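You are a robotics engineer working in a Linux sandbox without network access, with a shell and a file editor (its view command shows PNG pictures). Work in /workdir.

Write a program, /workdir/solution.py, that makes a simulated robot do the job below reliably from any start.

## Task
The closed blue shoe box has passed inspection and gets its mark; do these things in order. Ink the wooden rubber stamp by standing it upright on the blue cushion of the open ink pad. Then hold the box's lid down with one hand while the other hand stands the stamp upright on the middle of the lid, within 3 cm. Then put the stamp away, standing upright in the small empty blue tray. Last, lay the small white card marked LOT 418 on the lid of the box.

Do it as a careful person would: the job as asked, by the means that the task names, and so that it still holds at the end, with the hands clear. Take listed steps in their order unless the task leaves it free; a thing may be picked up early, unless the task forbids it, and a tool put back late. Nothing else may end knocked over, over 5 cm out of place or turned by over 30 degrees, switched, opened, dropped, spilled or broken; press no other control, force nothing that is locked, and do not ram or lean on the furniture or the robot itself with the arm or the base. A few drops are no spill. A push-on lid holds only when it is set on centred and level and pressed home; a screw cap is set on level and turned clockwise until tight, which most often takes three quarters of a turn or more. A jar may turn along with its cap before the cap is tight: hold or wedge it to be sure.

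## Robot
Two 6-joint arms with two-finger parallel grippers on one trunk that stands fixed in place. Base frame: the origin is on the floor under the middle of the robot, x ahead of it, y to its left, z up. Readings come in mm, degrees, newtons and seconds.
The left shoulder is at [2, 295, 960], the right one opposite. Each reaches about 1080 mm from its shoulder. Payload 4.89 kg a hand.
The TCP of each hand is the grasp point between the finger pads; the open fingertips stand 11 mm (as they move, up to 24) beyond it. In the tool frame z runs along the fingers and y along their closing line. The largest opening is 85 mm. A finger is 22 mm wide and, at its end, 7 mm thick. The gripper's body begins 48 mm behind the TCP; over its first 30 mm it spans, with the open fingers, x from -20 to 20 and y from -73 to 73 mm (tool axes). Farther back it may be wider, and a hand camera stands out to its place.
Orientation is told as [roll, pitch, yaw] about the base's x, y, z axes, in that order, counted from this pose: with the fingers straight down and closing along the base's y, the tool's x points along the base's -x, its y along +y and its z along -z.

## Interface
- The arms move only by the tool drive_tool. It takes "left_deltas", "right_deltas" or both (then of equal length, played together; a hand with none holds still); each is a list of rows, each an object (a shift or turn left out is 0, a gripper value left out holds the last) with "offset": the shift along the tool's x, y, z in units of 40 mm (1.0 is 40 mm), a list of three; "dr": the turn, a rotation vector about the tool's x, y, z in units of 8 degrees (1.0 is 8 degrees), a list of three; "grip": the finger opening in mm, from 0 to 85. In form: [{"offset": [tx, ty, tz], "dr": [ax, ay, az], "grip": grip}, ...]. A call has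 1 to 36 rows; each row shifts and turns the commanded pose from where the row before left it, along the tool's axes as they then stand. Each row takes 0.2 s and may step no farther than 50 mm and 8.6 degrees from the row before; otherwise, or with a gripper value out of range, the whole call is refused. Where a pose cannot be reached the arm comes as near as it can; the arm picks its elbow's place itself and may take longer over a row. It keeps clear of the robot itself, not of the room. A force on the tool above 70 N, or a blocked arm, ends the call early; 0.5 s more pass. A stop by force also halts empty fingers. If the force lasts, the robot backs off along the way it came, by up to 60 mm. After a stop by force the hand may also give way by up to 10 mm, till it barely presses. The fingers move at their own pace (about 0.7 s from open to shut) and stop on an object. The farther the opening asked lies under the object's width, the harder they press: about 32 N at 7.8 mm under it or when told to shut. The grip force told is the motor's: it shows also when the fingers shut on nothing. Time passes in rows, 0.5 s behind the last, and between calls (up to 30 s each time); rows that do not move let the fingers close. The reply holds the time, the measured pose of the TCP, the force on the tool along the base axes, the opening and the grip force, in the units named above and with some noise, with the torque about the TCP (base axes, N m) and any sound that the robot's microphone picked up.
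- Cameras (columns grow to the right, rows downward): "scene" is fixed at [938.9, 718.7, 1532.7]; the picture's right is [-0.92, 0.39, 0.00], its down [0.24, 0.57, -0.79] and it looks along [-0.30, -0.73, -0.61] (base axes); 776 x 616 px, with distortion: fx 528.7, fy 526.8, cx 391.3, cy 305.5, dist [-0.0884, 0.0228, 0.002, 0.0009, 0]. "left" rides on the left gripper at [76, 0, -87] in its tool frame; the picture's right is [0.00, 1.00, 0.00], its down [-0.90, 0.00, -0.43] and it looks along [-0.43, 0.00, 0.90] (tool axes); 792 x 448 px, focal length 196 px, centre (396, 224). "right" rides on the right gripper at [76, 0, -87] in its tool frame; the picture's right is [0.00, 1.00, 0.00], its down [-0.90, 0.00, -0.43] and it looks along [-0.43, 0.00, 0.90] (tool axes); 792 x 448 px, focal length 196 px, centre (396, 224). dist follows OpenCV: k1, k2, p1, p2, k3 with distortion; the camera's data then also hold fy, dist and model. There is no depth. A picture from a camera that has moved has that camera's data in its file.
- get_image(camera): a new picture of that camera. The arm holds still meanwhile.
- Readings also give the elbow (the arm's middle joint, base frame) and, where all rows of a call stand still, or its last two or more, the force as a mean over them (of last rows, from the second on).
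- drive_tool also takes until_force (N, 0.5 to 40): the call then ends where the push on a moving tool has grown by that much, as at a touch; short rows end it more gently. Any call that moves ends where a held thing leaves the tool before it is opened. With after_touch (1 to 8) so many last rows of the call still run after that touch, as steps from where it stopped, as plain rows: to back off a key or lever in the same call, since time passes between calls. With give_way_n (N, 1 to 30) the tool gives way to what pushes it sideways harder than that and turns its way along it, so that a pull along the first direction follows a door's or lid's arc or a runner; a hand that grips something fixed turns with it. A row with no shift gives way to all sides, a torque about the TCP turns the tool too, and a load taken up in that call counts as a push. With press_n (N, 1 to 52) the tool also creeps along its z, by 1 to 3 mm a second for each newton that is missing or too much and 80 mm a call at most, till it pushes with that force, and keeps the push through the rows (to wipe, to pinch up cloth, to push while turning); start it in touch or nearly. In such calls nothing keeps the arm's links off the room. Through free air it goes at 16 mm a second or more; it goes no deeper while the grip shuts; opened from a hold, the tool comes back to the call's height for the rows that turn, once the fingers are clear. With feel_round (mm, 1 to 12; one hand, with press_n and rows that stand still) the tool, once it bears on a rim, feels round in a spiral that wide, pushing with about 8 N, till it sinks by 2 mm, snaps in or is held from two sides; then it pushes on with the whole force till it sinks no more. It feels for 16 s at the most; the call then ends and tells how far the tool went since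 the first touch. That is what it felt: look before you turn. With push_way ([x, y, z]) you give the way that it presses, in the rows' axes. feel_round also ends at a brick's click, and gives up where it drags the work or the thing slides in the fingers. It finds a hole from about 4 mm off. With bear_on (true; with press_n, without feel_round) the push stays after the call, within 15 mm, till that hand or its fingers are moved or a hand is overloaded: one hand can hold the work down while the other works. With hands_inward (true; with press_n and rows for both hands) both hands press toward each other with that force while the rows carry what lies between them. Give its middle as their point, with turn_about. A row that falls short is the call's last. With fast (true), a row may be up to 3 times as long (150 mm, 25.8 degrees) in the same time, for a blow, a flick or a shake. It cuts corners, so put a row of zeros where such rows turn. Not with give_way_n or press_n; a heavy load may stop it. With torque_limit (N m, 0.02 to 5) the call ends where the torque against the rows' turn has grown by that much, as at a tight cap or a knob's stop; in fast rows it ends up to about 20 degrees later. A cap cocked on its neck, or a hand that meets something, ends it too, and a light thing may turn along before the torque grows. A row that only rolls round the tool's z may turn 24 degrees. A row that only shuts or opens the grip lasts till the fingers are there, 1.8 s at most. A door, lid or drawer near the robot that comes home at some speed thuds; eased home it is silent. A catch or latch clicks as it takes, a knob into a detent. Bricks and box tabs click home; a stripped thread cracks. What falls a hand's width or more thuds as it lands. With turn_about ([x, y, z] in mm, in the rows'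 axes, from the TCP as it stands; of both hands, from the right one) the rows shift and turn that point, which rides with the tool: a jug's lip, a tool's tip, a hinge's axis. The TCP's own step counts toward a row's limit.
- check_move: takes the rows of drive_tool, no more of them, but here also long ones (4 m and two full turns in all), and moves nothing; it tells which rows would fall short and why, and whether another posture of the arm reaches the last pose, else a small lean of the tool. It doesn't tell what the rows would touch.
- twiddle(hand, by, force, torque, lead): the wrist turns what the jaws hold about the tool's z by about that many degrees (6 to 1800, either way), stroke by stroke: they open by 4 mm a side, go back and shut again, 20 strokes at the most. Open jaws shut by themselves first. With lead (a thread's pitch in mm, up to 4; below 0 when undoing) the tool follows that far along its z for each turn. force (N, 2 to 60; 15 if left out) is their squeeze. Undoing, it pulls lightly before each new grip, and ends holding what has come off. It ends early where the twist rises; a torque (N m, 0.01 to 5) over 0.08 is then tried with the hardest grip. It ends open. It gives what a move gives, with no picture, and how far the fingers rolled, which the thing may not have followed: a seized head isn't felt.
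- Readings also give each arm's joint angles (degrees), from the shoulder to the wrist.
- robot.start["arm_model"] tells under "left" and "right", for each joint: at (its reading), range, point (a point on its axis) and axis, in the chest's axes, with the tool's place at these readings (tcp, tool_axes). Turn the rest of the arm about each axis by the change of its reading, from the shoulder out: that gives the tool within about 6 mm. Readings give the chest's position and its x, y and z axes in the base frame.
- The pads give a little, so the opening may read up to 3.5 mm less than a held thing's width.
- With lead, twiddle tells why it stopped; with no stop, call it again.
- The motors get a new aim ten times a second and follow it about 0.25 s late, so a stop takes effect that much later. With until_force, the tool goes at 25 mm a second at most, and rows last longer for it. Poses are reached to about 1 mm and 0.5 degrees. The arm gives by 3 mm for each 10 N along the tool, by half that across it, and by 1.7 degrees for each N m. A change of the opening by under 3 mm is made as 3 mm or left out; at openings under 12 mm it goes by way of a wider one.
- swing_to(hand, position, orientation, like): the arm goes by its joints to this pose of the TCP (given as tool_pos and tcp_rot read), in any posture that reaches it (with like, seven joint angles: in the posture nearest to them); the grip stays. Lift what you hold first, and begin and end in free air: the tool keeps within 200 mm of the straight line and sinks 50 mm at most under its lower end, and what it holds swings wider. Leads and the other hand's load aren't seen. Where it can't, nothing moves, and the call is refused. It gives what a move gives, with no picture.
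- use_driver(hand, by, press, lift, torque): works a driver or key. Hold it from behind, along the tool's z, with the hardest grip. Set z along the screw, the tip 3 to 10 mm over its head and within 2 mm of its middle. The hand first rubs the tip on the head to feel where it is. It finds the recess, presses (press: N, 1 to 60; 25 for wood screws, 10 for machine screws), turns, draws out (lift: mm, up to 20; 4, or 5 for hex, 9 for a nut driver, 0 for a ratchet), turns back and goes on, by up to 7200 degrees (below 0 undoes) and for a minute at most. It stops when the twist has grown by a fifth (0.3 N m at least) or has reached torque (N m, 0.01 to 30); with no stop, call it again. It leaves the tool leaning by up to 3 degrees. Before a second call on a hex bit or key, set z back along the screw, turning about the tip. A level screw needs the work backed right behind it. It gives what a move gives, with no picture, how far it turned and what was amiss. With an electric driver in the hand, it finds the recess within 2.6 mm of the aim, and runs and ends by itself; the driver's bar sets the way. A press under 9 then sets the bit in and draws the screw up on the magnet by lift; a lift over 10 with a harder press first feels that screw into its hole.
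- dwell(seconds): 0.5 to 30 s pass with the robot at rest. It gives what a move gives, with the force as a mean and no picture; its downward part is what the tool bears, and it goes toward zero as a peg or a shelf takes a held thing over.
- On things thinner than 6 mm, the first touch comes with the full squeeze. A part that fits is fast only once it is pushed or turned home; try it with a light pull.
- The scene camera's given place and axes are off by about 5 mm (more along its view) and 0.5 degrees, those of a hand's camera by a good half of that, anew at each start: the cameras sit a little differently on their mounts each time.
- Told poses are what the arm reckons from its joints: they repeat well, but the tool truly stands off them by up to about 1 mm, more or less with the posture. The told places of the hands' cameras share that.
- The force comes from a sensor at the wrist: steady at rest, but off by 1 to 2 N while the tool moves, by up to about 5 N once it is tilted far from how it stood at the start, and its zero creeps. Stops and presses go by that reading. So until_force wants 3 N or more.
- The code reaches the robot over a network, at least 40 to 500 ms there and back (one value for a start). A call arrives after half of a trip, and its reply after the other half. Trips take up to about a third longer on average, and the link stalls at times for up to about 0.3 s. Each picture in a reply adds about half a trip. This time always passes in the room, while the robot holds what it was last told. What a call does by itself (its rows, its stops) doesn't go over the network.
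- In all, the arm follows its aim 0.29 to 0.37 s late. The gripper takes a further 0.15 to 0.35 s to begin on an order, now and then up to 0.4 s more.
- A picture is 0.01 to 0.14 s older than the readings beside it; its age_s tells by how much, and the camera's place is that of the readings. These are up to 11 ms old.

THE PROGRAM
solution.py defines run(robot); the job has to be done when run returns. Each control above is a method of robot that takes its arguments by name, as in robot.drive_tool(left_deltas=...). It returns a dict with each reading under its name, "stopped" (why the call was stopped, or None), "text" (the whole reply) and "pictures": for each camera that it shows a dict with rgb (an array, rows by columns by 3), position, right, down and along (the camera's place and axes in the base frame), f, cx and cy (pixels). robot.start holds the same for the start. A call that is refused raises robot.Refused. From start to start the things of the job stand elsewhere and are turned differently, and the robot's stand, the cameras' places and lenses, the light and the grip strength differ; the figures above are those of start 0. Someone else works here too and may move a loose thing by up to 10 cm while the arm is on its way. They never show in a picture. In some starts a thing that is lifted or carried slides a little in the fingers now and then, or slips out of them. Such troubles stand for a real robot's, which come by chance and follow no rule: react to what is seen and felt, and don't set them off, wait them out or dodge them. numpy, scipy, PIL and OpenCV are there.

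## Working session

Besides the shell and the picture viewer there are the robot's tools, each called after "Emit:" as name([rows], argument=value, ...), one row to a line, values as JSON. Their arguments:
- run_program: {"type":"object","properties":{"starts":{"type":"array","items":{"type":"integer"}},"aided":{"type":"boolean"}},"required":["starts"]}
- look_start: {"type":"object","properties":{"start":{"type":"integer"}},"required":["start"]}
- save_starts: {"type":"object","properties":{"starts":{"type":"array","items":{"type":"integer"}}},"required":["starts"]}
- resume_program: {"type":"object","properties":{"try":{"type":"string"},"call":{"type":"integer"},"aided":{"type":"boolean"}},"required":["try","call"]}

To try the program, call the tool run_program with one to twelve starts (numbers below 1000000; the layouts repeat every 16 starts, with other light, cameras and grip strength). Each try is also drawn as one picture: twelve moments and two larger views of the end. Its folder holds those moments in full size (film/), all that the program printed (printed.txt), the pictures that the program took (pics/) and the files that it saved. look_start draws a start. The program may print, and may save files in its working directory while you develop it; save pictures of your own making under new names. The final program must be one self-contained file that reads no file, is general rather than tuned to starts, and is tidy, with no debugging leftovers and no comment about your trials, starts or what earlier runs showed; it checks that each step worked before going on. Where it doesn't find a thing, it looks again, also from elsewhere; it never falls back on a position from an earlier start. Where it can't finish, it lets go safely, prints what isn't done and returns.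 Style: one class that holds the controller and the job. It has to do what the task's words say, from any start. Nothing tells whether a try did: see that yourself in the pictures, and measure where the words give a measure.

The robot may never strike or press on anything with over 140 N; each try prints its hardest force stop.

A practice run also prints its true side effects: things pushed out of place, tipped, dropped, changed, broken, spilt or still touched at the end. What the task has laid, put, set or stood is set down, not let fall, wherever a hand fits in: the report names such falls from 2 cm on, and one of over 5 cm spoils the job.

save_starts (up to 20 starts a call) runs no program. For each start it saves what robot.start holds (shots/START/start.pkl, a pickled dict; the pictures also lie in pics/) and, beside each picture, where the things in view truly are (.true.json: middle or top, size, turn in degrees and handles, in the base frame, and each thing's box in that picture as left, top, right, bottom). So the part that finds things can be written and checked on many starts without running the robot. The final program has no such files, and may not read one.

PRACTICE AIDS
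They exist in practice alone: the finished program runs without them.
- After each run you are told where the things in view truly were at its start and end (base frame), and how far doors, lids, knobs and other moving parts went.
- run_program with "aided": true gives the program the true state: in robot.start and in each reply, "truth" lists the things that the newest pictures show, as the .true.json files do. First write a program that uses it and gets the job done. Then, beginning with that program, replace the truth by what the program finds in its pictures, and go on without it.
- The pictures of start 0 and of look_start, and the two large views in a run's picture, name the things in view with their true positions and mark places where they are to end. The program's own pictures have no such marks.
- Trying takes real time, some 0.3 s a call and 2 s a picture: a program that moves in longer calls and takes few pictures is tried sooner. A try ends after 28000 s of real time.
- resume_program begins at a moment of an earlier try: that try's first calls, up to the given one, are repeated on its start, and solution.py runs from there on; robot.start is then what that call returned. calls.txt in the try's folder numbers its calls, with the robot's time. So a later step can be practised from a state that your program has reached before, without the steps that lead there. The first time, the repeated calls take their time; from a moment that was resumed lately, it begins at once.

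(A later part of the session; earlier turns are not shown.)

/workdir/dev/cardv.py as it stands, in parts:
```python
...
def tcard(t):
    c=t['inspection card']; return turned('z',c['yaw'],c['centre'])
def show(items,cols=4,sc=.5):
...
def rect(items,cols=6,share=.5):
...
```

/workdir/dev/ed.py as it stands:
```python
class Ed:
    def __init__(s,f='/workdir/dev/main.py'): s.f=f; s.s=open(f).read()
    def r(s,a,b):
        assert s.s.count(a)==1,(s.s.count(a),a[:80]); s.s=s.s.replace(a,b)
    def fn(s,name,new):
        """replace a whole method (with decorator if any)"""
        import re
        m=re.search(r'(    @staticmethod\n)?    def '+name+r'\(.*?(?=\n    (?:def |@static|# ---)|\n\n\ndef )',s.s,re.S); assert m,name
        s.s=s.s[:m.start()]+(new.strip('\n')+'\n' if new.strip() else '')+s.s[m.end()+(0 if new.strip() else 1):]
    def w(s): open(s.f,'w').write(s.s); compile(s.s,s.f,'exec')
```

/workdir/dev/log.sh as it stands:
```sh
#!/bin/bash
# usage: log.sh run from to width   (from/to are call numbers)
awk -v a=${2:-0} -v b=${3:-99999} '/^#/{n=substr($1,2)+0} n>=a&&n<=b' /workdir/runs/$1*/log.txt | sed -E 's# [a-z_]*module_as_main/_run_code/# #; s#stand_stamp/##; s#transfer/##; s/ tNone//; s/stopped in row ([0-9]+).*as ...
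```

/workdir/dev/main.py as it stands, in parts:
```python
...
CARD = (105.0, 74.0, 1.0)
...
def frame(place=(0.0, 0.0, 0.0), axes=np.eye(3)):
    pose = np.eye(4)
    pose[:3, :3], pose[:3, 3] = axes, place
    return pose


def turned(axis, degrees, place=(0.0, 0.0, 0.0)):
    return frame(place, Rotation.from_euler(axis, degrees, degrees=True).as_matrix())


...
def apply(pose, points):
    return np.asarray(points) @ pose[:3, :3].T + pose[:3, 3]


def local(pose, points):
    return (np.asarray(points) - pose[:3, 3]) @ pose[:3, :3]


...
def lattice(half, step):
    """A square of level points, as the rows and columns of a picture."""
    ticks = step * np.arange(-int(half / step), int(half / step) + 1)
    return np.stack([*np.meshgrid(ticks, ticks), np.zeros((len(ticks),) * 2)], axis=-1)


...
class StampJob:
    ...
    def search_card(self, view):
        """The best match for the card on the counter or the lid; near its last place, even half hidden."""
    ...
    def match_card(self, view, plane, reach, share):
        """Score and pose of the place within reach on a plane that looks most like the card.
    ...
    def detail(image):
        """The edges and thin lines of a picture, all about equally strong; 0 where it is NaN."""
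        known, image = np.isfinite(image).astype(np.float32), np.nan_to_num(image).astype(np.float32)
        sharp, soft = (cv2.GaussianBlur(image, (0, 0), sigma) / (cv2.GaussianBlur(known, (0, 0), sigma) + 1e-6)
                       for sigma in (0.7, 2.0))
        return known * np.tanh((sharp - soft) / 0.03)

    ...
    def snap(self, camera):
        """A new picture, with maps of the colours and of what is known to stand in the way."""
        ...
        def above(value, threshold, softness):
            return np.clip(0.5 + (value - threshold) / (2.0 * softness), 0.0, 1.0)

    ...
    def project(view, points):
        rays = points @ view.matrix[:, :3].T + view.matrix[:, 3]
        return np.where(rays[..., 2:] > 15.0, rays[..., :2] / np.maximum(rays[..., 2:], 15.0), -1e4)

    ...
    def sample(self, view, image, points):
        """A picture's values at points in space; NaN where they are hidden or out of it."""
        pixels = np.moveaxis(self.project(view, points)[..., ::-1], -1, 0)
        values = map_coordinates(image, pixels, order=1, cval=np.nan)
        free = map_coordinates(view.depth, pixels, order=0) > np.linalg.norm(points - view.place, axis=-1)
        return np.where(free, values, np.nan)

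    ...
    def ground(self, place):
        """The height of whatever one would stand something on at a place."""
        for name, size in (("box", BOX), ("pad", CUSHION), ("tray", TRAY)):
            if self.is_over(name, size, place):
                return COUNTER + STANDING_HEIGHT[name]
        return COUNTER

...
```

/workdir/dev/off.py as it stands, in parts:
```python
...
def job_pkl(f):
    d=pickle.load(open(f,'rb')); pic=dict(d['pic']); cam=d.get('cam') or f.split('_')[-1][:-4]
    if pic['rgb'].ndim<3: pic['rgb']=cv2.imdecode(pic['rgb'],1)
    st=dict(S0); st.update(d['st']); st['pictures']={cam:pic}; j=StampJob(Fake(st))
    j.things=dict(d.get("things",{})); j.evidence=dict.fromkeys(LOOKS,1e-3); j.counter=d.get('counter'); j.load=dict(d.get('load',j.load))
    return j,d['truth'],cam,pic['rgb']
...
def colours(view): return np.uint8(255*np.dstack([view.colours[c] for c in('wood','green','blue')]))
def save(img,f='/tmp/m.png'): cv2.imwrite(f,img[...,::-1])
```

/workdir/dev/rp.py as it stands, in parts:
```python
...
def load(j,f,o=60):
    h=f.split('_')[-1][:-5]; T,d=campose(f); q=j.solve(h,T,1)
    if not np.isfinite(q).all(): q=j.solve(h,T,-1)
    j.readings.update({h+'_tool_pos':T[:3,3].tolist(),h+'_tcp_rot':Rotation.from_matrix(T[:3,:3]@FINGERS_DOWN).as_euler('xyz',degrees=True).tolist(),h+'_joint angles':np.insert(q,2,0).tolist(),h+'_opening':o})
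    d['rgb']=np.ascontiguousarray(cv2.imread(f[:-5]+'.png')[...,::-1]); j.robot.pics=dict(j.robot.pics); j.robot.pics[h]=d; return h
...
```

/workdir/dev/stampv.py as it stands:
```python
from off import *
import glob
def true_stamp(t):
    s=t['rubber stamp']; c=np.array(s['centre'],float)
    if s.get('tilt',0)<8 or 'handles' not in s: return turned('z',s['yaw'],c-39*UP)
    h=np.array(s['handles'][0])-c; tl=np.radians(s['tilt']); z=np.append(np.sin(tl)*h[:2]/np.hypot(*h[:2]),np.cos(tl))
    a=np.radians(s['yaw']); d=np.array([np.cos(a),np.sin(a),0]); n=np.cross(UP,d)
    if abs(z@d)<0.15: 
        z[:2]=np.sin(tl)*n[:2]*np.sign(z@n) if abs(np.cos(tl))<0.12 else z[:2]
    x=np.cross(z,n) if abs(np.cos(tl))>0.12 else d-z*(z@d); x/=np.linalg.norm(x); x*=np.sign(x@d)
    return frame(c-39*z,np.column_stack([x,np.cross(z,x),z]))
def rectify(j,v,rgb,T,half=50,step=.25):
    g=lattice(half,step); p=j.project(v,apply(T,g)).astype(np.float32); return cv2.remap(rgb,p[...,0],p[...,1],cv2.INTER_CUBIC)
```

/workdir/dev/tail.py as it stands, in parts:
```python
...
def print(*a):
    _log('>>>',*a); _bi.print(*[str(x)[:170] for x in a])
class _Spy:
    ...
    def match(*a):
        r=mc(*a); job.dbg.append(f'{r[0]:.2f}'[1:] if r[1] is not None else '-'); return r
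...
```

View /workdir/runs/025_start80/film.png

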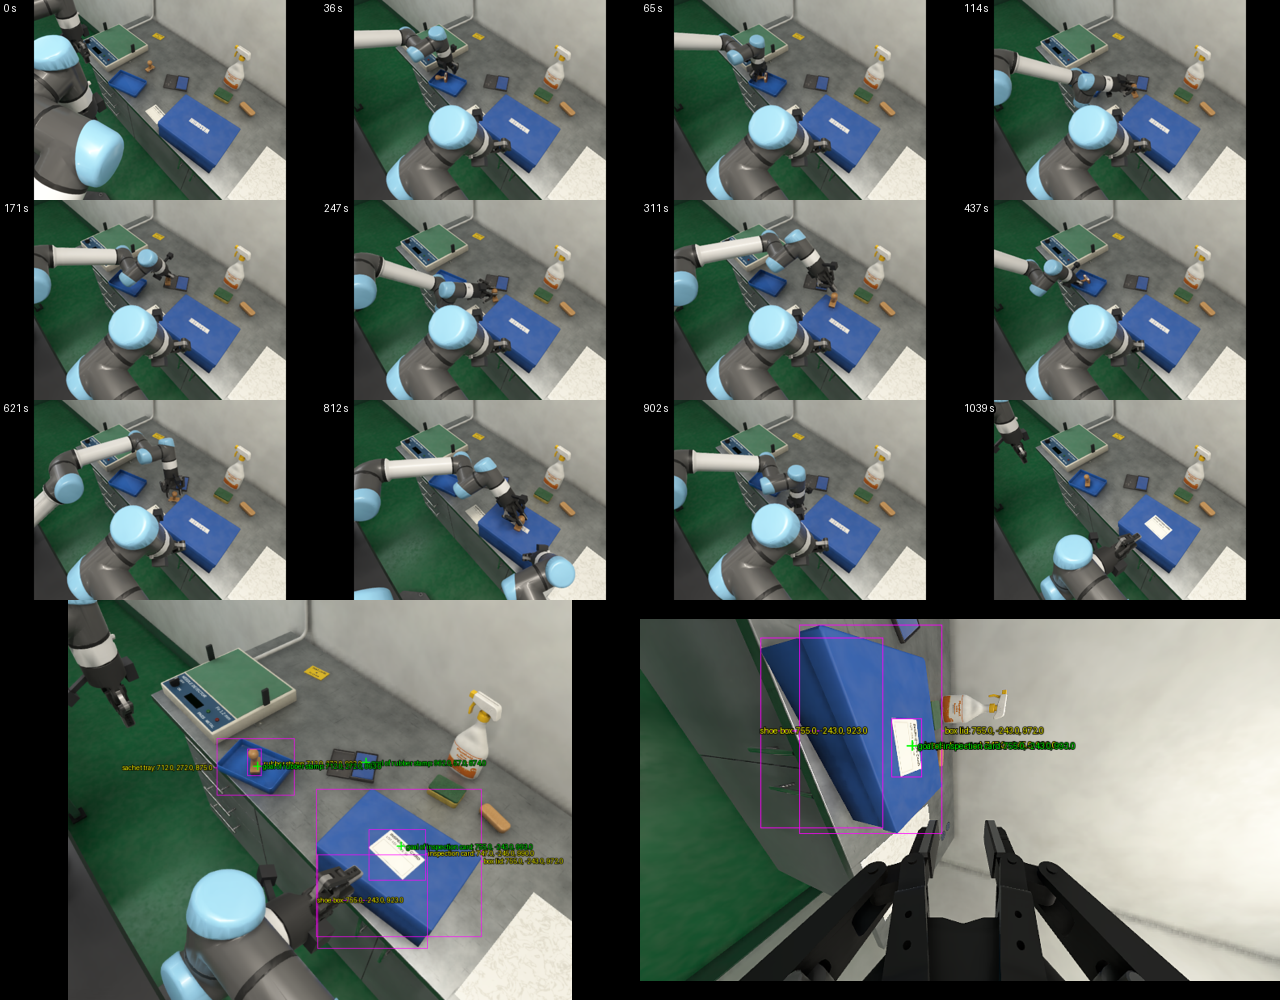

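```bash
cd /workdir/dev; ./log.sh 025_start80 100 170 230
```

```text
#100 find_card/see_card left 
     see_card 0.9s True m.80/-/.80/.80 card d(-1,-1,-0deg) true[702,-4,860] edge 626.4 over -37.3
     plan_slide 0.2s ('left',array([13.,-5., 0.]))
#101 t894.6 slide_card/make_way/park/travel  r 22r p[503.4,-300.7,1211.5] F[0.6,-1.4,-0.1] o62.1 q[-2,-18,102,104,89,128] 
#102 t896.4 slide_card/travel/set_fingers  l 2r p[495.3,-3.1,974.8] F[-0.6,3.1,1] o0.0 q[46,25,121,197,128,-153] 
#103 t899.7 slide_card/travel  l 13r p[706.6,-5.3,934.4] F[-0.1,0.1,-0.1] o0.0 q[23,42,63,105,90,-157] 
#104 t901.7 slide_card/touch_down/glide  l 6r p[708.6,-5.6,895] F[0.3,-0.6,-0.3] o0.0 q[23,44,66,109,90,-157] 
#105 t903.6 slide_card/touch_down/feel  l 7r p[708.2,-5.8,884.4] F[0.3,0,0.3] o0.0 q[23,44,66,111,90,-157] TOUCH7
#106 slide_card/watch_card/see_card right 
     see_card 0.9s False m-/-/-/- card d(-1,-1,-0deg) true[702,-4,860] edge 626.4 over -37.3
#107 t907.7 slide_card/watch_card/viewpoints  r 11r p[555.8,-150.4,974.1] F[0,-3.9,0.7] o62.1 q[-2,14,139,203,51,152] 
#108 slide_card/watch_card/see_card right 
     see_card 0.9s False m-/-/-/- card d(-1,-1,-0deg) true[702,-4,860] edge 626.4 over -37.3
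#109 t916.8 slide_card/watch_card/viewpoints  r 36r p[537.1,-94.3,958.6] F[0.1,-3.4,0.3] o62.1 q[17,17,137,209,81,-28] 
#110 t923.6 slide_card/watch_card/viewpoints  r 30r p[502.9,-59.1,974.8] F[0.3,-2.8,0.4] o62.1 q[32,19,134,213,104,-172] 
#111 slide_card/watch_card/see_card right 
     see_card 0.9s True m-/-/.66/.79 card d(-2,-1,0deg) true[703,-5,860] edge 625.3 over -38.6
#112 t927.9 slide_card/press  l 12r p[661.7,-5.1,884.4] F[1.6,0,3.9] o0.0 q[25,39,76,115,90,-155] 
#113 slide_card/watch_card/see_card right 
     see_card 0.9s True m-/-/-/.71 card d(-2,-2,0deg) true[659,-4,860] edge 625.0 over 5.3
#114 t931.5 slide_card/press  l 9r p[639.4,-5,884.1] F[2.2,0,5.1] o0.0 q[26,37,80,117,90,-154] 
#115 slide_card/watch_card/see_card right 
     see_card 0.9s True m-/-/-/.74 card d(-3,-2,0deg) true[638,-4,860] edge 625.3 over 27.4
#116 t934.5 slide_card/glide  l 6r p[638.3,-4.9,932.3] F[0.1,-0.2,-0.5] o0.0 q[26,34,77,111,90,-154] 
#117 find_card/see_card left 
     see_card 0.9s True m.67/-/.72/.72 card d(-1,-1,-0deg) true[637,-4,860] edge 629.4 over 30.5
#118 t939.5 pinch_card/park/travel  l 16r p[500.2,300.3,1208.9] F[-0.1,1,-0.2] o0.0 q[-2,-18,102,104,89,-132] 
#119 t943.3 pinch_card/travel/park/travel  r 15r p[499.8,-299.4,1210.7] F[0.5,-1.5,-0.6] o62.1 q[-2,-18,102,104,89,-132] 
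#120 t947.8 pinch_card/travel/park  r 0r p[540.1,-280.2,1180.2] F[0.4,-1.8,1.7] o62.1 q[1,-14,106,-18,-91,-90] 
#121 t949.5 pinch_card/travel/set_fingers  r 2r p[540.1,-280.2,1180.3] F[0,-1.8,1.8] o30.0 q[1,-14,106,-18,-91,-90] 
#122 t953.3 pinch_card/travel  r 15r p[532.1,-3.7,862.1] F[-0.1,-2.8,2.2] o30.0 q[45,37,112,59,-135,-90] 
#123 pinch_card/watch_card/see_card left 
     see_card 1.0s False m-/-/-/- card d(-1,-1,-0deg) true[637,-4,860] edge 629.4 over 30.5
#124 t957.8 pinch_card/watch_card/viewpoints  l 13r p[717.6,76.7,1065] F[0.7,-1.3,-0.4] o0.0 q[9,43,42,66,66,-129] 
#125 pinch_card/watch_card/see_card left 
     see_card 0.9s False m-/-/-/- card d(-1,-1,-0deg) true[637,-4,860] edge 629.4 over 30.5
#126 t961.7 pinch_card/watch_card/viewpoints  l 10r p[635.4,110.3,1065] F[0.4,0.6,0] o0.0 q[5,15,90,108,60,-84] 
#127 pinch_card/watch_card/see_card left 
     see_card 1.0s False m-/-/-/- card d(-1,-1,-0deg) true[637,-4,860] edge 629.4 over 30.5
#128 t964.4 pinch_card/watch_card/viewpoints  l 4r p[593,158.1,1124.1] F[0,1.6,0.4] o0.0 q[1,3,97,109,62,-71] 
#129 pinch_card/watch_card/see_card left 
     see_card 1.0s False m-/-/-/- card d(-1,-1,-0deg) true[637,-4,860] edge 629.4 over 30.5
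#130 t968.3 pinch_card/watch_card/viewpoints  l 10r p[720.8,140.7,1123.2] F[0.8,-0.1,0.2] o0.0 q[3,35,47,68,64,-120] 
#131 pinch_card/watch_card/see_card left 
     see_card 1.0s False m-/-/-/- card d(-1,-1,-0deg) true[637,-4,860] edge 629.4 over 30.5
>>> laying the card on the lid: the card is not seen at the edge
#132 find_card/see_card left 
     see_card 1.0s False m-/-/-/- card d(-1,-1,-0deg) true[637,-4,860] edge 629.4 over 30.5
#133 find_card/see_card right 
     see_card 1.2s False m-/-/-/- card d(-1,-1,-0deg) true[637,-4,860] edge 629.4 over 30.5
#134 t973.4 find_card/viewpoints  l 4r p[716.8,75.5,1065.2] F[0.7,-1.3,-0.6] o0.0 q[9,43,42,66,66,-130] 
#135 find_card/see_card left 
     see_card 0.9s True m.60/-/.61/.61 card d(0,-4,-0deg) true[637,-4,860] edge 630.2 over 30.0
#136 t977.9 pinch_card/park/travel  l 13r p[499.2,299.4,1211.1] F[0.3,1.4,-0.2] o0.0 q[-2,-18,102,104,89,-132] 
#137 t978.9 pinch_card/travel  r 1r p[533.5,-8.1,861.9] F[-0.7,-2,1.6] o30.0 q[44,37,113,60,-134,-90] 
#138 pinch_card/watch_card/see_card left 
     see_card 1.0s False m-/-/-/- card d(0,-4,-0deg) true[637,-4,860] edge 630.2 over 30.0
#139 t983.6 pinch_card/watch_card/viewpoints  l 13r p[718,73.4,1064.1] F[0,-0.4,-0.4] o0.0 q[10,43,41,66,66,-129] 
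#140 pinch_card/watch_card/see_card left 
     see_card 1.0s True m.61/-/.62/.62 card d(0,-5,-0deg) true[637,-4,860] edge 630.5 over 30.4
#141 t985.7 pinch_card/glide  r 1r p[533,-8.6,861.1] F[-0.2,-2.9,1.5] o30.0 q[44,37,113,60,-134,-90] 
#142 t987.1 pinch_card/glide  r 3r p[558.7,-8.1,861.4] F[0.1,-3,1.3] o30.0 q[42,38,111,59,-132,-90] 
#143 t991.3 pinch_card/feel  r 19r p[606.5,-8.6,861.5] F[-1.3,-2.6,2.1] o30.0 q[38,40,106,55,-129,-90] TOUCH18
#144 t992.2 pinch_card/glide  r 1r p[603.6,-8.8,861.4] F[0.2,-2,1.3] o30.0 q[39,40,106,55,-129,-90] 
#145 pinch_card/watch_card/see_card left 
     see_card 1.0s False m-/-/-/- card d(0,-5,-0deg) true[637,-4,860] edge 630.5 over 30.4
#146 t994.4 pinch_card/watch_card/viewpoints  l 1r p[718.1,72.1,1064.9] F[0.5,-0.5,-0.6] o0.0 q[10,43,41,66,66,-129] 
#147 pinch_card/watch_card/see_card left 
     see_card 1.0s False m-/-/-/- card d(0,-5,-0deg) true[637,-4,860] edge 630.5 over 30.4
#148 t998.3 pinch_card/watch_card/viewpoints  l 10r p[637.4,105.9,1065] F[0.5,0.7,0.1] o0.0 q[6,16,89,108,60,-84] 
#149 pinch_card/watch_card/see_card left 
     see_card 1.0s True m.65/-/.68/.68 card d(3,-4,-0deg) true[637,-4,860] edge 632.2 over 29.5
#150 t1001.0 pinch_card/set_fingers  r 2r p[603.6,-8.8,861.4] F[0,-2.3,1] o0.3 q[39,40,106,55,-129,-90] 
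#151 t1002.2 pinch_card/glide  r 2r p[603,-8.4,870.5] F[0.7,-2.5,0.4] o0.3 q[39,39,106,54,-129,-90] 
#152 t1003.7 pinch_card/glide  r 4r p[617.9,-8.1,884.8] F[-0.2,-2.8,1.4] o0.3 q[38,38,104,52,-128,-90] 
#153 t1006.3 pinch_card/glide  r 9r p[638.6,-8.8,946.2] F[0.5,-2.2,1.1] o0.3 q[36,33,100,43,-126,-90] 
#154 pinch_card/sees_held_card left 
#155 t1011.1 pinch_card/sees_held_card/viewpoints  l 18r p[597.8,-8.2,1166.4] F[-0.3,1.6,0.4] o0.0 q[31,17,74,108,100,30] 
#156 pinch_card/sees_held_card left 
     sees_held_card 0.6s True m-/.62
#157 t1014.9 put_card_down/park/travel  l 13r p[440.4,300.4,1210.9] F[0.4,-0.5,0.1] o0.0 q[-2,-15,93,78,90,-2] 
#158 t1021.6 put_card_down/travel  r 29r p[717.3,-250.6,1045.8] F[0.1,-2.3,1.1] o0.3 q[4,17,92,-8,-94,-88] 
#159 put_card_down/unmoved right 
     look 0.1s box d(-3,1,0deg)
#160 t1024.0 put_card_down/feel  r 7r p[718.1,-250.2,1028.5] F[1,-2.5,1] o0.3 q[5,18,93,-5,-94,-88] 
#161 t1025.6 put_card_down/set_fingers  r 2r p[718.1,-250.1,1028.5] F[0.1,-2.4,0.9] o12.0 q[5,18,93,-5,-95,-88] 
#162 t1029.1 put_card_down  r 14r p[725,-249.5,1026.6] F[0.7,-1.6,0.7] o34.5 q[4,26,74,-34,-93,-87] 
#163 t1031.7 put_card_down/glide  r 9r p[680.7,-249.3,1028.1] F[0.7,-1.7,0.8] o37.2 q[5,21,82,-32,-94,-87] 
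#164 t1033.8 put_card_down/glide  r 7r p[650.3,-250,1087] F[0.4,-2.3,0.5] o37.2 q[5,15,81,-39,-93,-86] 
#165 find_card/see_card left 
     see_card 1.4s False m-/-/-/.59/-/- card d(6,-1,-0deg) true[747,-245,990] tilt0 up-1.0 edge 632.2 over -83.9
#166 find_card/see_card right 
     see_card 1.5s True m-/-/.83/.57/.59/.59 card d(2,-2,0deg) true[747,-245,990] edge 630.7 over -81.2
>>> done: laying the card on the lid
#167 t1039.0 clear_away/park/travel  r 6r p[540.3,-280.9,1180.8] F[0.2,-2,0.7] o37.2 q[1,-14,106,-18,-91,-90] 
>>> truth: ['ink pad 139mm tilt0','ink pad 2mm tilt0','box lid 3mm tilt0','sachet tray 1mm tilt0']
```

```bash
cd /workdir/dev; cat cv.py pv.py cardv.py cardeval.py off.py
```

```text
"""cv.py RUN:call ... -> rectified crops around the true card"""
from stampv import *
ims=[]
for a in sys.argv[1:]:
    run,n=a.split(':'); f=min(glob.glob(f'../runs/{run}/c*.pkl'),key=lambda f:abs(int(f.split('/c')[-1][:3])-int(n)-.1))
    j,t,cam,rgb=job_pkl(f); v=j.snap(cam); c=t['inspection card']; print(a,cam,c)
    c=np.array(c['centre'],float); px=j.project(v,c); rad=np.linalg.norm(v.matrix[0,:3]-v.matrix[2,:3]*(v.matrix[0,:3]@v.matrix[2,:3]))*150/(c@v.matrix[2,:3]+v.matrix[2,3]); z=160/rad
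    im=cv2.warpAffine(rgb,np.array([[z,0,160-z*px[0]],[0,z,160-z*px[1]]]),(320,320),flags=cv2.INTER_CUBIC)
    cv2.putText(im,f"{run[-2:]}:{f.split('/c')[-1][:-4]}",(2,14),0,.5,(255,0,255)); ims.append(im)
ims+=[ims[0]*0]*(-len(ims)%4)
save(np.vstack([np.hstack(ims[i:i+4]) for i in range(0,len(ims),4)]))
"""pv.py RUN:call ... -> crops around the true stamp"""
from stampv import *
ims=[]
for a in sys.argv[1:]:
    run,n=a.split(':'); f=min(glob.glob(f'../runs/{run}/c*_[lr]*.pkl'),key=lambda f:abs(int(f.split('/c')[-1][:3])-int(n)-.1))
    j,t,cam,rgb=job_pkl(f); v=j.snap(cam); c=np.array(t['rubber stamp']['centre'],float)
    px=j.project(v,c); rad=196*130/(c@v.matrix[2,:3]+v.matrix[2,3]); z=160/rad
    im=cv2.warpAffine(rgb,np.array([[z,0,160-z*px[0]],[0,z,160-z*px[1]]]),(320,320),flags=cv2.INTER_CUBIC)
    cv2.putText(im,f"{run[-2:]}:{f.split('/c')[-1][:3]} tilt{t['rubber stamp'].get('tilt')}",(2,14),0,.5,(255,255,0)); ims.append(im)
ims+=[ims[0]*0]*(-len(ims)%4)
save(np.vstack([np.hstack(ims[i:i+4]) for i in range(0,len(ims),4)]))
from off import *
import glob
def tcard(t):
    c=t['inspection card']; return turned('z',c['yaw'],c['centre'])
def show(items,cols=4,sc=.5):
    ims=[]
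    for run,n in items:
        f=glob.glob(f'/workdir/runs/{run}/c{n:03d}_*.pkl')[0]; j,t,cam,rgb=job_pkl(f); v=j.snap(cam); im=rgb.copy()
        if 'inspection card' in t: cv2.polylines(im,[np.int32(j.project(v,apply(tcard(t),outline(np.add(CARD,14),0,1))))],True,(255,0,255))
        if 'card' in j.things: cv2.polylines(im,[np.int32(j.project(v,apply(j.things['card'],outline(np.add(CARD,24),0,1))))],True,(0,255,255))
        im=cv2.resize(im,(int(792*sc),int(448*sc)),interpolation=cv2.INTER_AREA); cv2.putText(im,f'{run[-7:]} {n}',(3,14),0,.5,(255,255,0)); ims.append(im)
        print(run,n,t.get('inspection card',{}).get('centre'),end='; ')
    while len(ims)%cols: ims.append(ims[0]*0)
    save(np.vstack([np.hstack(ims[i:i+cols]) for i in range(0,len(ims),cols)]))
def rect(items,cols=6,share=.5):
    import main; keep=main.CARD_MATCH; main.CARD_MATCH=.1; ims=[]
    for run,n in items:
        f=glob.glob(f'/workdir/runs/{run}/c{n:03d}_*.pkl')[0]; j,t,cam,rgb=job_pkl(f); v=j.snap(cam); T=tcard(t)
        sc,X=j.match_card(v,(j.things["card"] if "card" in j.things and np.linalg.norm(j.things["card"][:3,3]-T[:3,3])<40 else T),24.,share); X=T if X is None else X
        Q=apply(X,lattice(75,.6)[::-1]); uv=j.project(v,Q).astype(np.float32); im=cv2.remap(rgb,uv[...,0],uv[...,1],cv2.INTER_CUBIC)
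        h=~np.isfinite(j.sample(v,v.white,Q)); im[h]=im[h]//2+np.uint8([60,0,0])
        d=j.detail(j.sample(v,v.white,apply(X,lattice(75,2.)[::-1]))); d=cv2.resize(np.uint8(127+127*d),im.shape[:2],interpolation=cv2.INTER_NEAREST)
        cv2.rectangle(im,(125-87,125-62),(125+87,125+62),(255,0,255)); cv2.putText(im,f'{run[4:]} {n} {sc:.2f} {(X[:2,3]-T[:2,3]).round()}',(1,11),0,.4,(255,255,0)); ims.append(np.vstack([im,np.dstack([d]*3)]))
    main.CARD_MATCH=keep
    while len(ims)%cols: ims.append(ims[0]*0)
    save(np.vstack([np.hstack(ims[i:i+cols]) for i in range(0,len(ims),cols)]))
from cardv import *
from multiprocessing import Pool
def one(f):
    d=pickle.load(open(f,'rb'))
    if 'inspection card' not in d['truth'] or d['counter'] is None or any(l and l[0]=='card' for l in d['load'].values()): return
    j,t,cam,rgb=job_pkl(f); c=t['inspection card']; T=tcard(t)
    v=j.snap(cam); vis=np.isfinite(j.sample(v,v.white,apply(T,lattice(36,6)*(1.4,1,1)))).mean(); dist=np.linalg.norm(T[:3,3]-v.place); sl=np.degrees(np.arccos((v.place[2]-T[2,3])/dist))
    S=[]; mc=j.match_card
    def m(*a): r=mc(*a); S.append(r); return r
    j.match_card=m; X=j.search_card(v); sc=max([s for s,p in S if p is X],default=0)
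    return f[14:-4],round(float(vis),2),round(dist),round(sl),round(float(sc),2),None if X is None else round(np.linalg.norm(X[:3,3]-T[:3,3])),'inspection card' in d['fresh']
if __name__=='__main__':
    fs=sorted(sum([glob.glob(f'/workdir/runs/{a}*/c*.pkl') for a in sys.argv[1:]],[]))
    with Pool(2) as p: R=[r for r in p.map(one,fs) if r]
    V=[r for r in R if r[1]>.7 and r[2]<480]
    print(len(R),len(V),'found',sum(r[5] is not None and r[5]<15 for r in V),'scores',np.percentile([r[4] for r in V if r[5] is not None],[0,5,25,50,75]))
    print('missed:',[r[:4] for r in V if r[5] is None][:25])
    print('false:',[r for r in R if r[5] is not None and r[5]>(30 if 'scene' in r[0] else 15)])
import sys, pickle, time, json, numpy as np, cv2
sys.path.insert(0,'/workdir/dev')
from main import *
import kin
NAMES={'box':'box lid','tray':'sachet tray','pad':'ink pad','stamp':'rubber stamp','card':'inspection card'}
class Fake:
    Refused=KeyError
    def __init__(s,start): s.start=start; s.pics=start.get('pictures',{})
    def get_image(s,camera): return {'pictures':s.pics}
S0=pickle.load(open('/workdir/shots/0/start.pkl','rb'))
def job_start(s):
    st=pickle.load(open(f'/workdir/shots/{s}/start.pkl','rb')); return StampJob(Fake(st)),kin.truth(s)
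def job_pkl(f):
    d=pickle.load(open(f,'rb')); pic=dict(d['pic']); cam=d.get('cam') or f.split('_')[-1][:-4]
    if pic['rgb'].ndim<3: pic['rgb']=cv2.imdecode(pic['rgb'],1)
    st=dict(S0); st.update(d['st']); st['pictures']={cam:pic}; j=StampJob(Fake(st))
    j.things=dict(d.get("things",{})); j.evidence=dict.fromkeys(LOOKS,1e-3); j.counter=d.get('counter'); j.load=dict(d.get('load',j.load))
    return j,d['truth'],cam,pic['rgb']
def err(T,n,truth):
    if T is None: return f'{n}:None'
    t=truth.get(NAMES.get(n))
    if not t: return f'{n}:{T[:2,3].round()},{yaw_of(T):.0f}'
    c=apply(T,(0,0,39 if n=='stamp' else 0)); tc=np.array(t.get('top',t.get('centre')))
    return f"{n}:({c[0]-tc[0]:.0f},{c[1]-tc[1]:.0f},{(yaw_of(T)-t.get('yaw',0)+90)%180-90:.0f}d)"+('LYING' if T[2,2]<.9 else '')
def overlay(j,view,rgb,things=None):
    im=rgb.copy(); im[np.isfinite(view.arms)]=im[np.isfinite(view.arms)]//2+np.uint8([50,0,0])
    for n,T in (things or j.things).items():
        if n=='card':
            cv2.polylines(im,[np.int32(j.project(view,apply(T,outline(CARD,0,1))))],True,(255,0,255)); continue
        m=j.draw(np.zeros(im.shape[:2],np.uint8),view,n,T); cv2.drawContours(im,cv2.findContours(m,cv2.RETR_LIST,cv2.CHAIN_APPROX_NONE)[0],-1,(255,255,0))
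    if j.counter is not None:
        p=j.project(view,apply(j.counter,np.linspace((0,-600,0),(0,600,0),30))); cv2.polylines(im,[np.int32(p[p[:,0]>-5000])],False,(0,255,255))
    return im
def colours(view): return np.uint8(255*np.dstack([view.colours[c] for c in('wood','green','blue')]))
def save(img,f='/tmp/m.png'): cv2.imwrite(f,img[...,::-1])
```

```bash
cd /workdir/dev; ./py - <<'E'
from cardv import *
r='025_start80'
rect([(r,n) for n in (108,125,127,129,131,147)],cols=6)
import shutil; shutil.copy('/tmp/m.png','/tmp/a.png')
show([(r,n) for n in (108,125,127,129,131,147)],cols=2,sc=.8)
E
```

```text
025_start80 108 [702.0, -4.0, 860.0]; 025_start80 125 [637.0, -4.0, 860.0]; 025_start80 127 [637.0, -4.0, 860.0]; 025_start80 129 [637.0, -4.0, 860.0]; 025_start80 131 [637.0, -4.0, 860.0]; 025_start80 147 [637.0, -4.0, 860.0]; 
```

View /tmp/a.png

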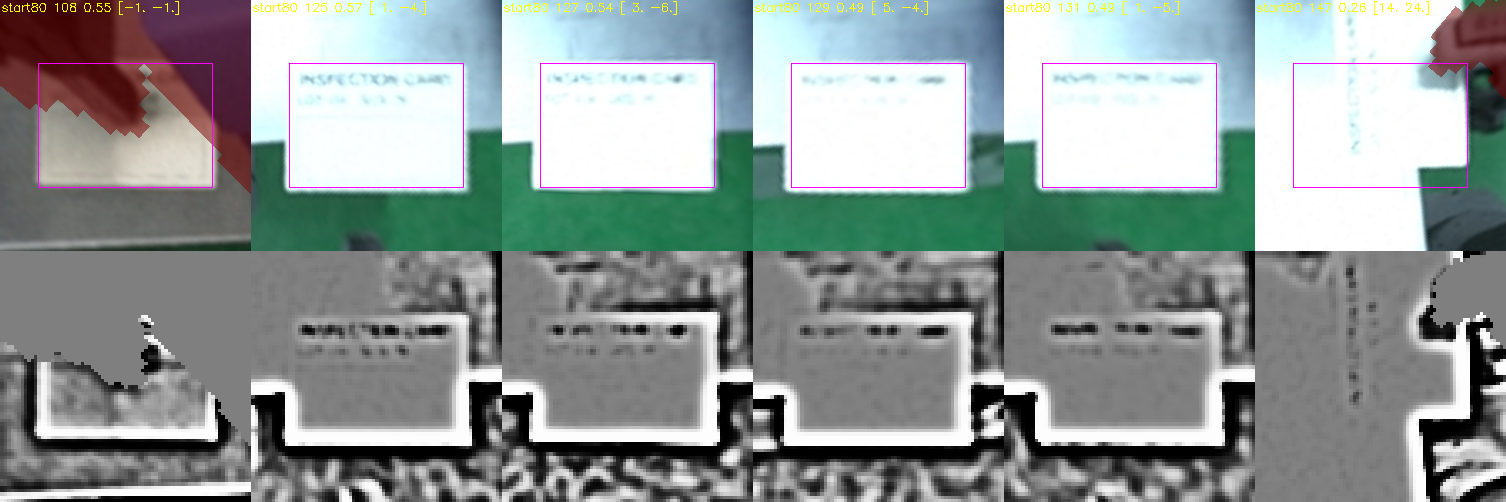

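View /tmp/m.png

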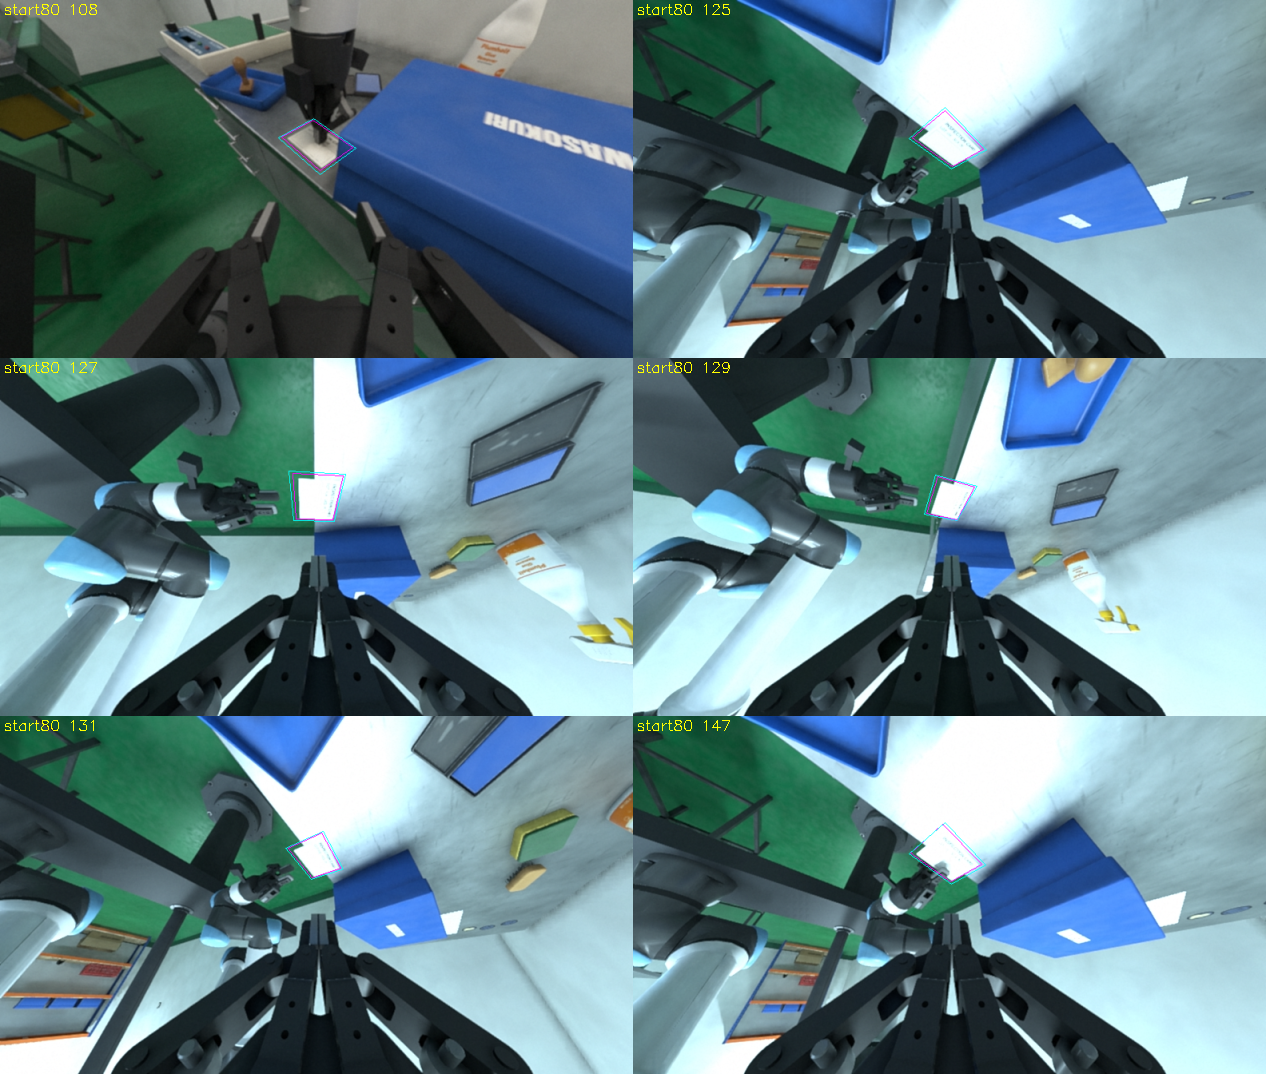

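```bash
cd /workdir/dev; cp main.py main_025.py; ./py - <<'E'
from ed import Ed
e=Ed()
e.r('''        share is how much of the card has to be in sight for a full score. Seen from behind, it is blank.
''','''        share is how much of the card has to be in sight for a full score; what is overexposed to a
        flat white counts as out of sight. Seen from behind, the card is blank.
''')
e.r('''        paper = np.nan_to_num(self.sample(view, view.colours["paper"], apply(plane, grid))).astype(np.float32)
''','''        paper, burnt = (np.nan_to_num(self.sample(view, view.colours[colour], apply(plane, grid))).astype(np.float32)
                        for colour in ("paper", "burnt"))
        legible = known * (1.0 - cv2.erode(burnt, np.ones((5, 5))))
''')
e.r("for layer in (detail, known))","for layer in (detail, legible))")
e.r('''        top = rgb.max(axis=2)
        grey = (rgb.min(axis=2) > 0.7 * top) & (top > 70) & (top < 240)
''','''        least, top = rgb.min(axis=2), rgb.max(axis=2)
        grey = (least > 0.7 * top) & (top > 70) & (top < 240)
''')
e.r('''            "green": above(''','''            "burnt": above(least, 243.0, 3.0),
            "green": above(''')
e.w()
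E
cat > cardeval2.py <<'E'
"""compare two versions of the card search on the pictures that see_card took"""
from cardv import *
import re, importlib, off
from multiprocessing import Pool
import main, main_025
def one(f):
    d=pickle.load(open(f,'rb'))
    if 'inspection card' not in d['truth'] or d['counter'] is None: return
    out=[]
    for M in (main_025,main):
        off.StampJob=M.StampJob
        j,t,cam,rgb=off.job_pkl(f); T=tcard(t); v=j.snap(cam)
        if not out:
            vis=np.isfinite(j.sample(v,v.white,apply(T,lattice(36,6)*(1.4,1,1)))).mean(); dist=np.linalg.norm(T[:3,3]-v.place)
            px=j.project(v,apply(T,lattice(30,6).reshape(-1,3))).astype(int); ok=(px>=0).all(1)&(px<(792,448)).all(1)
            br=np.median(rgb[px[ok,1],px[ok,0]].min(axis=1)) if ok.any() else 0
            if br<215 and hash(f)%6: return
        S=[]; mc=j.match_card
        def m(*a): r=mc(*a); S.append(r); return r
        j.match_card=m; X=j.search_card(v); sc=max([s for s,p in S if p is X],default=0)
        out.append((round(float(sc),2),None if X is None else round(np.linalg.norm(X[:3,3]-T[:3,3]))))
    return f[14:-4],round(float(vis),2),round(dist),int(br),*out
if __name__=='__main__':
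    fs=[]
    for lg in sorted(sum([glob.glob(f'/workdir/runs/{a}*/log.txt') for a in sys.argv[1:]],[])):
        for l in open(lg):
            m=re.match(r'#(\d+) .*see_card (left|right)',l)
            if m: fs+=glob.glob(lg[:-7]+f'c{int(m[1]):03d}_*.pkl')
    print(len(fs),flush=True)
    with Pool(2) as p: R=[r for r in p.map(one,fs) if r]
    pickle.dump(R,open('/tmp/ce.pkl','wb'))
    V=[r for r in R if r[1]>.6 and r[2]<480]
    for k in (4,5): print(len(R),len(V),'found',sum(r[k][1] is not None and r[k][1]<12 for r in V),'scores',np.percentile([r[k][0] for r in V if r[k][1] is not None],[0,5,25,50,75]),'false',[r for r in R if r[k][1] is not None and r[k][1]>12])
    for r in R:
        if (r[4][1] is None)!=(r[5][1] is None) or (r[4][1] is not None and abs(r[4][1]-r[5][1])>1): print(r)
E
time ./py cardeval2.py 009 010 011 012 025
```

```text
377
178 128 found 112 scores [0.61   0.63   0.73   0.82   0.8725] false [('012_start41/c197_left', 1.0, 725, 224, (0.82, 25), (0.82, 25))]
178 128 found 123 scores [0.57 0.62 0.74 0.84 0.89] false [('012_start41/c197_left', 1.0, 725, 224, (0.82, 25), (0.82, 25))]
('009_start13/c099_left', 0.91, 331, 254, (0.57, None), (0.66, 3))
('009_start13/c101_left', 0.89, 331, 249, (0.57, None), (0.64, 3))
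('010_start25/c102_left', 0.92, 454, 254, (0.57, None), (0.76, 5))
('010_start30/c092_left', 1.0, 475, 254, (0.57, None), (0.64, 2))
('010_start30/c099_left', 0.94, 331, 254, (0.57, None), (0.69, 2))
('010_start30/c101_left', 0.94, 329, 254, (0.57, None), (0.71, 2))
('012_start33/c126_left', 0.86, 331, 242, (0.57, None), (0.58, 8))
('025_start80/c125_left', 1.0, 330, 248, (0.57, None), (0.59, 4))
('025_start80/c127_left', 1.0, 330, 254, (0.57, None), (0.61, 7))
('025_start80/c129_left', 1.0, 410, 254, (0.57, None), (0.64, 7))
('025_start80/c132_left', 1.0, 408, 243, (0.57, None), (0.57, 5))
('025_start80/c165_left', 1.0, 734, 254, (0.57, None), (0.61, 7))
real	2m52.038s
user	5m22.632s
sys	0m3.662s
```

```bash
cd /workdir/dev; cat > cardneg.py <<'E'
"""false matches of the near search at places without the card, in bright pictures"""
from cardv import *
import off, main, main_025
from multiprocessing import Pool
R=pickle.load(open('/tmp/ce.pkl','rb'))
fs=['/workdir/runs/'+r[0]+'.pkl' for r in R if r[3]>235]
def one(f):
    out=[]
    for M in (main_025,main):
        off.StampJob=M.StampJob; rng=np.random.default_rng(len(f)+int(f.split('/c')[-1][:3]))
        j,t,cam,rgb=off.job_pkl(f); T=tcard(t); v=j.snap(cam); keep=M.CARD_MATCH; M.CARD_MATCH=.2; o=[]
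        j.card_sides=[frame(),turned('x',180)]
        for k in range(8):
            while True:
                p=apply(j.counter,(rng.choice((15,rng.uniform(15,300))),local(j.counter,T[:3,3])[1]+rng.uniform(-300,400),0))
                if np.linalg.norm(p[:2]-T[:2,3])>190: break
            for side in j.card_sides:
                s,X=j.match_card(v,frame(p)@side,*((24.,.5) if k<6 else (110.,.75)))
                if X is not None and np.linalg.norm(X[:2,3]-T[:2,3])>25 and local(j.counter,X[:3,3])[0]>-10 and abs(j.ground(X[:3,3])-860)<2: o.append((round(s,2),int(side[2,2]),X[:2,3].round().tolist()))
        M.CARD_MATCH=keep; out.append(max(o,default=(0,)))
    return f[14:-4],out
print(len(fs))
with Pool(2) as p: Q=p.map(one,fs)
for k in (0,1): print(np.sort([q[1][k][0] for q in Q])[::-1][:12])
for q in Q:
    if q[1][1][0]>.5: print(q)
E
time ./py cardneg.py
```

```text
103
[0.58 0.55 0.54 0.47 0.46 0.46 0.45 0.44 0.43 0.42 0.42 0.41]
[0.6  0.6  0.57 0.54 0.53 0.53 0.51 0.47 0.47 0.46 0.46 0.45]
('009_start23/c096_left', [(np.float64(0.33), 1, [603.0, 82.0]), (np.float64(0.57), 1, [603.0, 80.0])])
('009_start23/c118_right', [(np.float64(0.54), 1, [592.0, -206.0]), (np.float64(0.54), 1, [592.0, -206.0])])
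('010_start24/c119_left', [(np.float64(0.44), -1, [645.0, -584.0]), (np.float64(0.53), -1, [646.0, -584.0])])
('010_start25/c102_left', [(np.float64(0.3), 1, [677.0, 532.0]), (np.float64(0.51), 1, [609.0, 46.0])])
('010_start30/c092_left', [(np.float64(0.55), 1, [652.0, -29.0]), (np.float64(0.53), 1, [652.0, -26.0])])
('010_start30/c118_left', [(np.float64(0.37), 1, [650.0, 82.0]), (np.float64(0.6), 1, [650.0, 131.0])])
('025_start80/c165_left', [(np.float64(0.58), -1, [713.0, -561.0]), (np.float64(0.6), -1, [712.0, -561.0])])
real	4m46.068s
user	9m25.704s
sys	0m1.373s
```

```bash
cd /workdir/dev; ./py - <<'E'
from cardv import *
import main
ims=[]
for f,p in (('009_start23/c096_left',(603,80)),('010_start25/c102_left',(609,46)),('010_start30/c118_left',(650,131)),('010_start30/c092_left',(652,-26)),('025_start80/c165_left',(712,-561))):
    j,t,cam,rgb=job_pkl(f'../runs/{f}.pkl'); v=j.snap(cam); main.CARD_MATCH=.1
    sc,X=j.match_card(v,frame((*p,860)),24.,.5)
    if X is None: X=frame((*p,860))
    Q=apply(X,lattice(75,.6)[::-1]); uv=j.project(v,Q).astype(np.float32); im=cv2.remap(rgb,uv[...,0],uv[...,1],cv2.INTER_CUBIC)
    h=~np.isfinite(j.sample(v,v.white,Q)); im[h]=im[h]//2+np.uint8([60,0,0])
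    d=j.detail(j.sample(v,v.white,apply(X,lattice(75,2.)[::-1]))); d=cv2.resize(np.uint8(127+127*d),im.shape[:2],interpolation=cv2.INTER_NEAREST)
    cv2.rectangle(im,(125-87,125-62),(125+87,125+62),(255,0,255)); cv2.putText(im,f'{f[4:]} {sc:.2f}',(1,11),0,.4,(255,0,0)); ims.append(np.vstack([im,np.dstack([d]*3)]))
    print(f,t['inspection card']['centre'])
save(np.hstack(ims))
E
```

```text
009_start23/c096_left [600.0, -92.0, 860.0]
010_start25/c102_left [589.0, 231.0, 860.0]
010_start30/c118_left [761.0, -230.0, 990.0]
010_start30/c092_left [640.0, 146.0, 860.0]
025_start80/c165_left [747.0, -245.0, 990.0]
```

View /tmp/m.png

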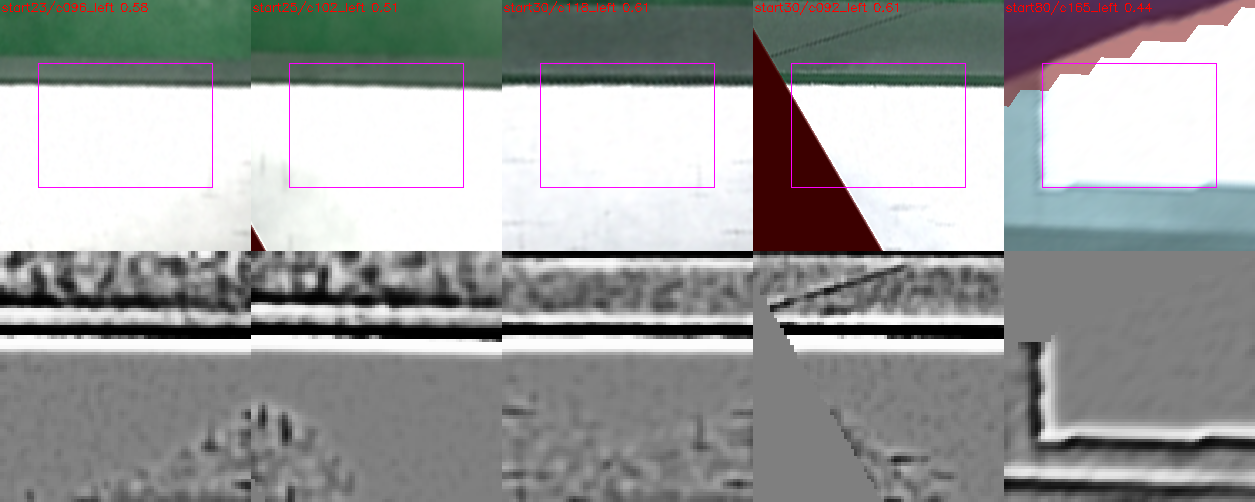

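```bash
cd /workdir/dev; cat > cardzones.py <<'E'
from cardv import *
import main
from multiprocessing import Pool
R=pickle.load(open('/tmp/ce.pkl','rb'))
def zones(j,v,X):
    P=lattice(76.,2.); P=P[np.all(np.abs(P[...,:2])<np.divide(CARD[:2],2)-3,axis=-1)]
    s=j.sample(v,v.colours['paper'],apply(X,P)); z=np.digitize(P[:,1],(10.,21.))
    return [round(float(np.nanmean(s[z==k])),2) if np.isfinite(s[z==k]).mean()>.2 else 1. for k in range(3)]
def one(r):
    j,t,cam,rgb=job_pkl('/workdir/runs/'+r[0]+'.pkl'); v=j.snap(cam); X=j.search_card(v)
    return None if X is None else (zones(j,v,X),r[0],r[2])
with Pool(2) as p: Q=[q for q in p.map(one,R) if q]
Q.sort(key=lambda q:min(q[0])); [print(q) for q in Q[:12]]
for f,p in (('009_start23/c096_left',(603,80)),('010_start25/c102_left',(609,46)),('010_start30/c118_left',(650,131)),('010_start30/c092_left',(652,-26))):
    j,t,cam,rgb=job_pkl(f'../runs/{f}.pkl'); v=j.snap(cam); main.CARD_MATCH=.1
    print(f,zones(j,v,j.match_card(v,frame((*p,860)),24.,.5)[1]))
E
./py cardzones.py
```

```text
([0.93, 0.82, 0.79], '010_start31/c082_left', 306)
([1.0, 1.0, 0.84], '011_start40/c133_right', 237)
([0.84, 0.99, 1.0], '012_start33/c130_left', 334)
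([1.0, 0.99, 0.86], '010_start30/c119_right', 238)
([1.0, 1.0, 0.87], '009_start21/c102_left', 331)
([1.0, 0.99, 0.89], '009_start13/c099_left', 331)
([1.0, 0.89, 0.93], '009_start13/c104_left', 331)
([1.0, 1.0, 0.89], '009_start25/c136_right', 241)
([1.0, 1.0, 0.89], '010_start25/c120_right', 241)
([1.0, 0.99, 0.9], '009_start13/c101_left', 331)
([1.0, 1.0, 0.9], '009_start26/c122_right', 240)
([1.0, 0.98, 0.9], '010_start24/c087_left', 348)
009_start23/c096_left [1.0, 1.0, 0.25]
010_start25/c102_left [1.0, 1.0, 0.28]
010_start30/c118_left [1.0, 1.0, 0.28]
010_start30/c092_left [1.0, 1.0, 0.33]
```

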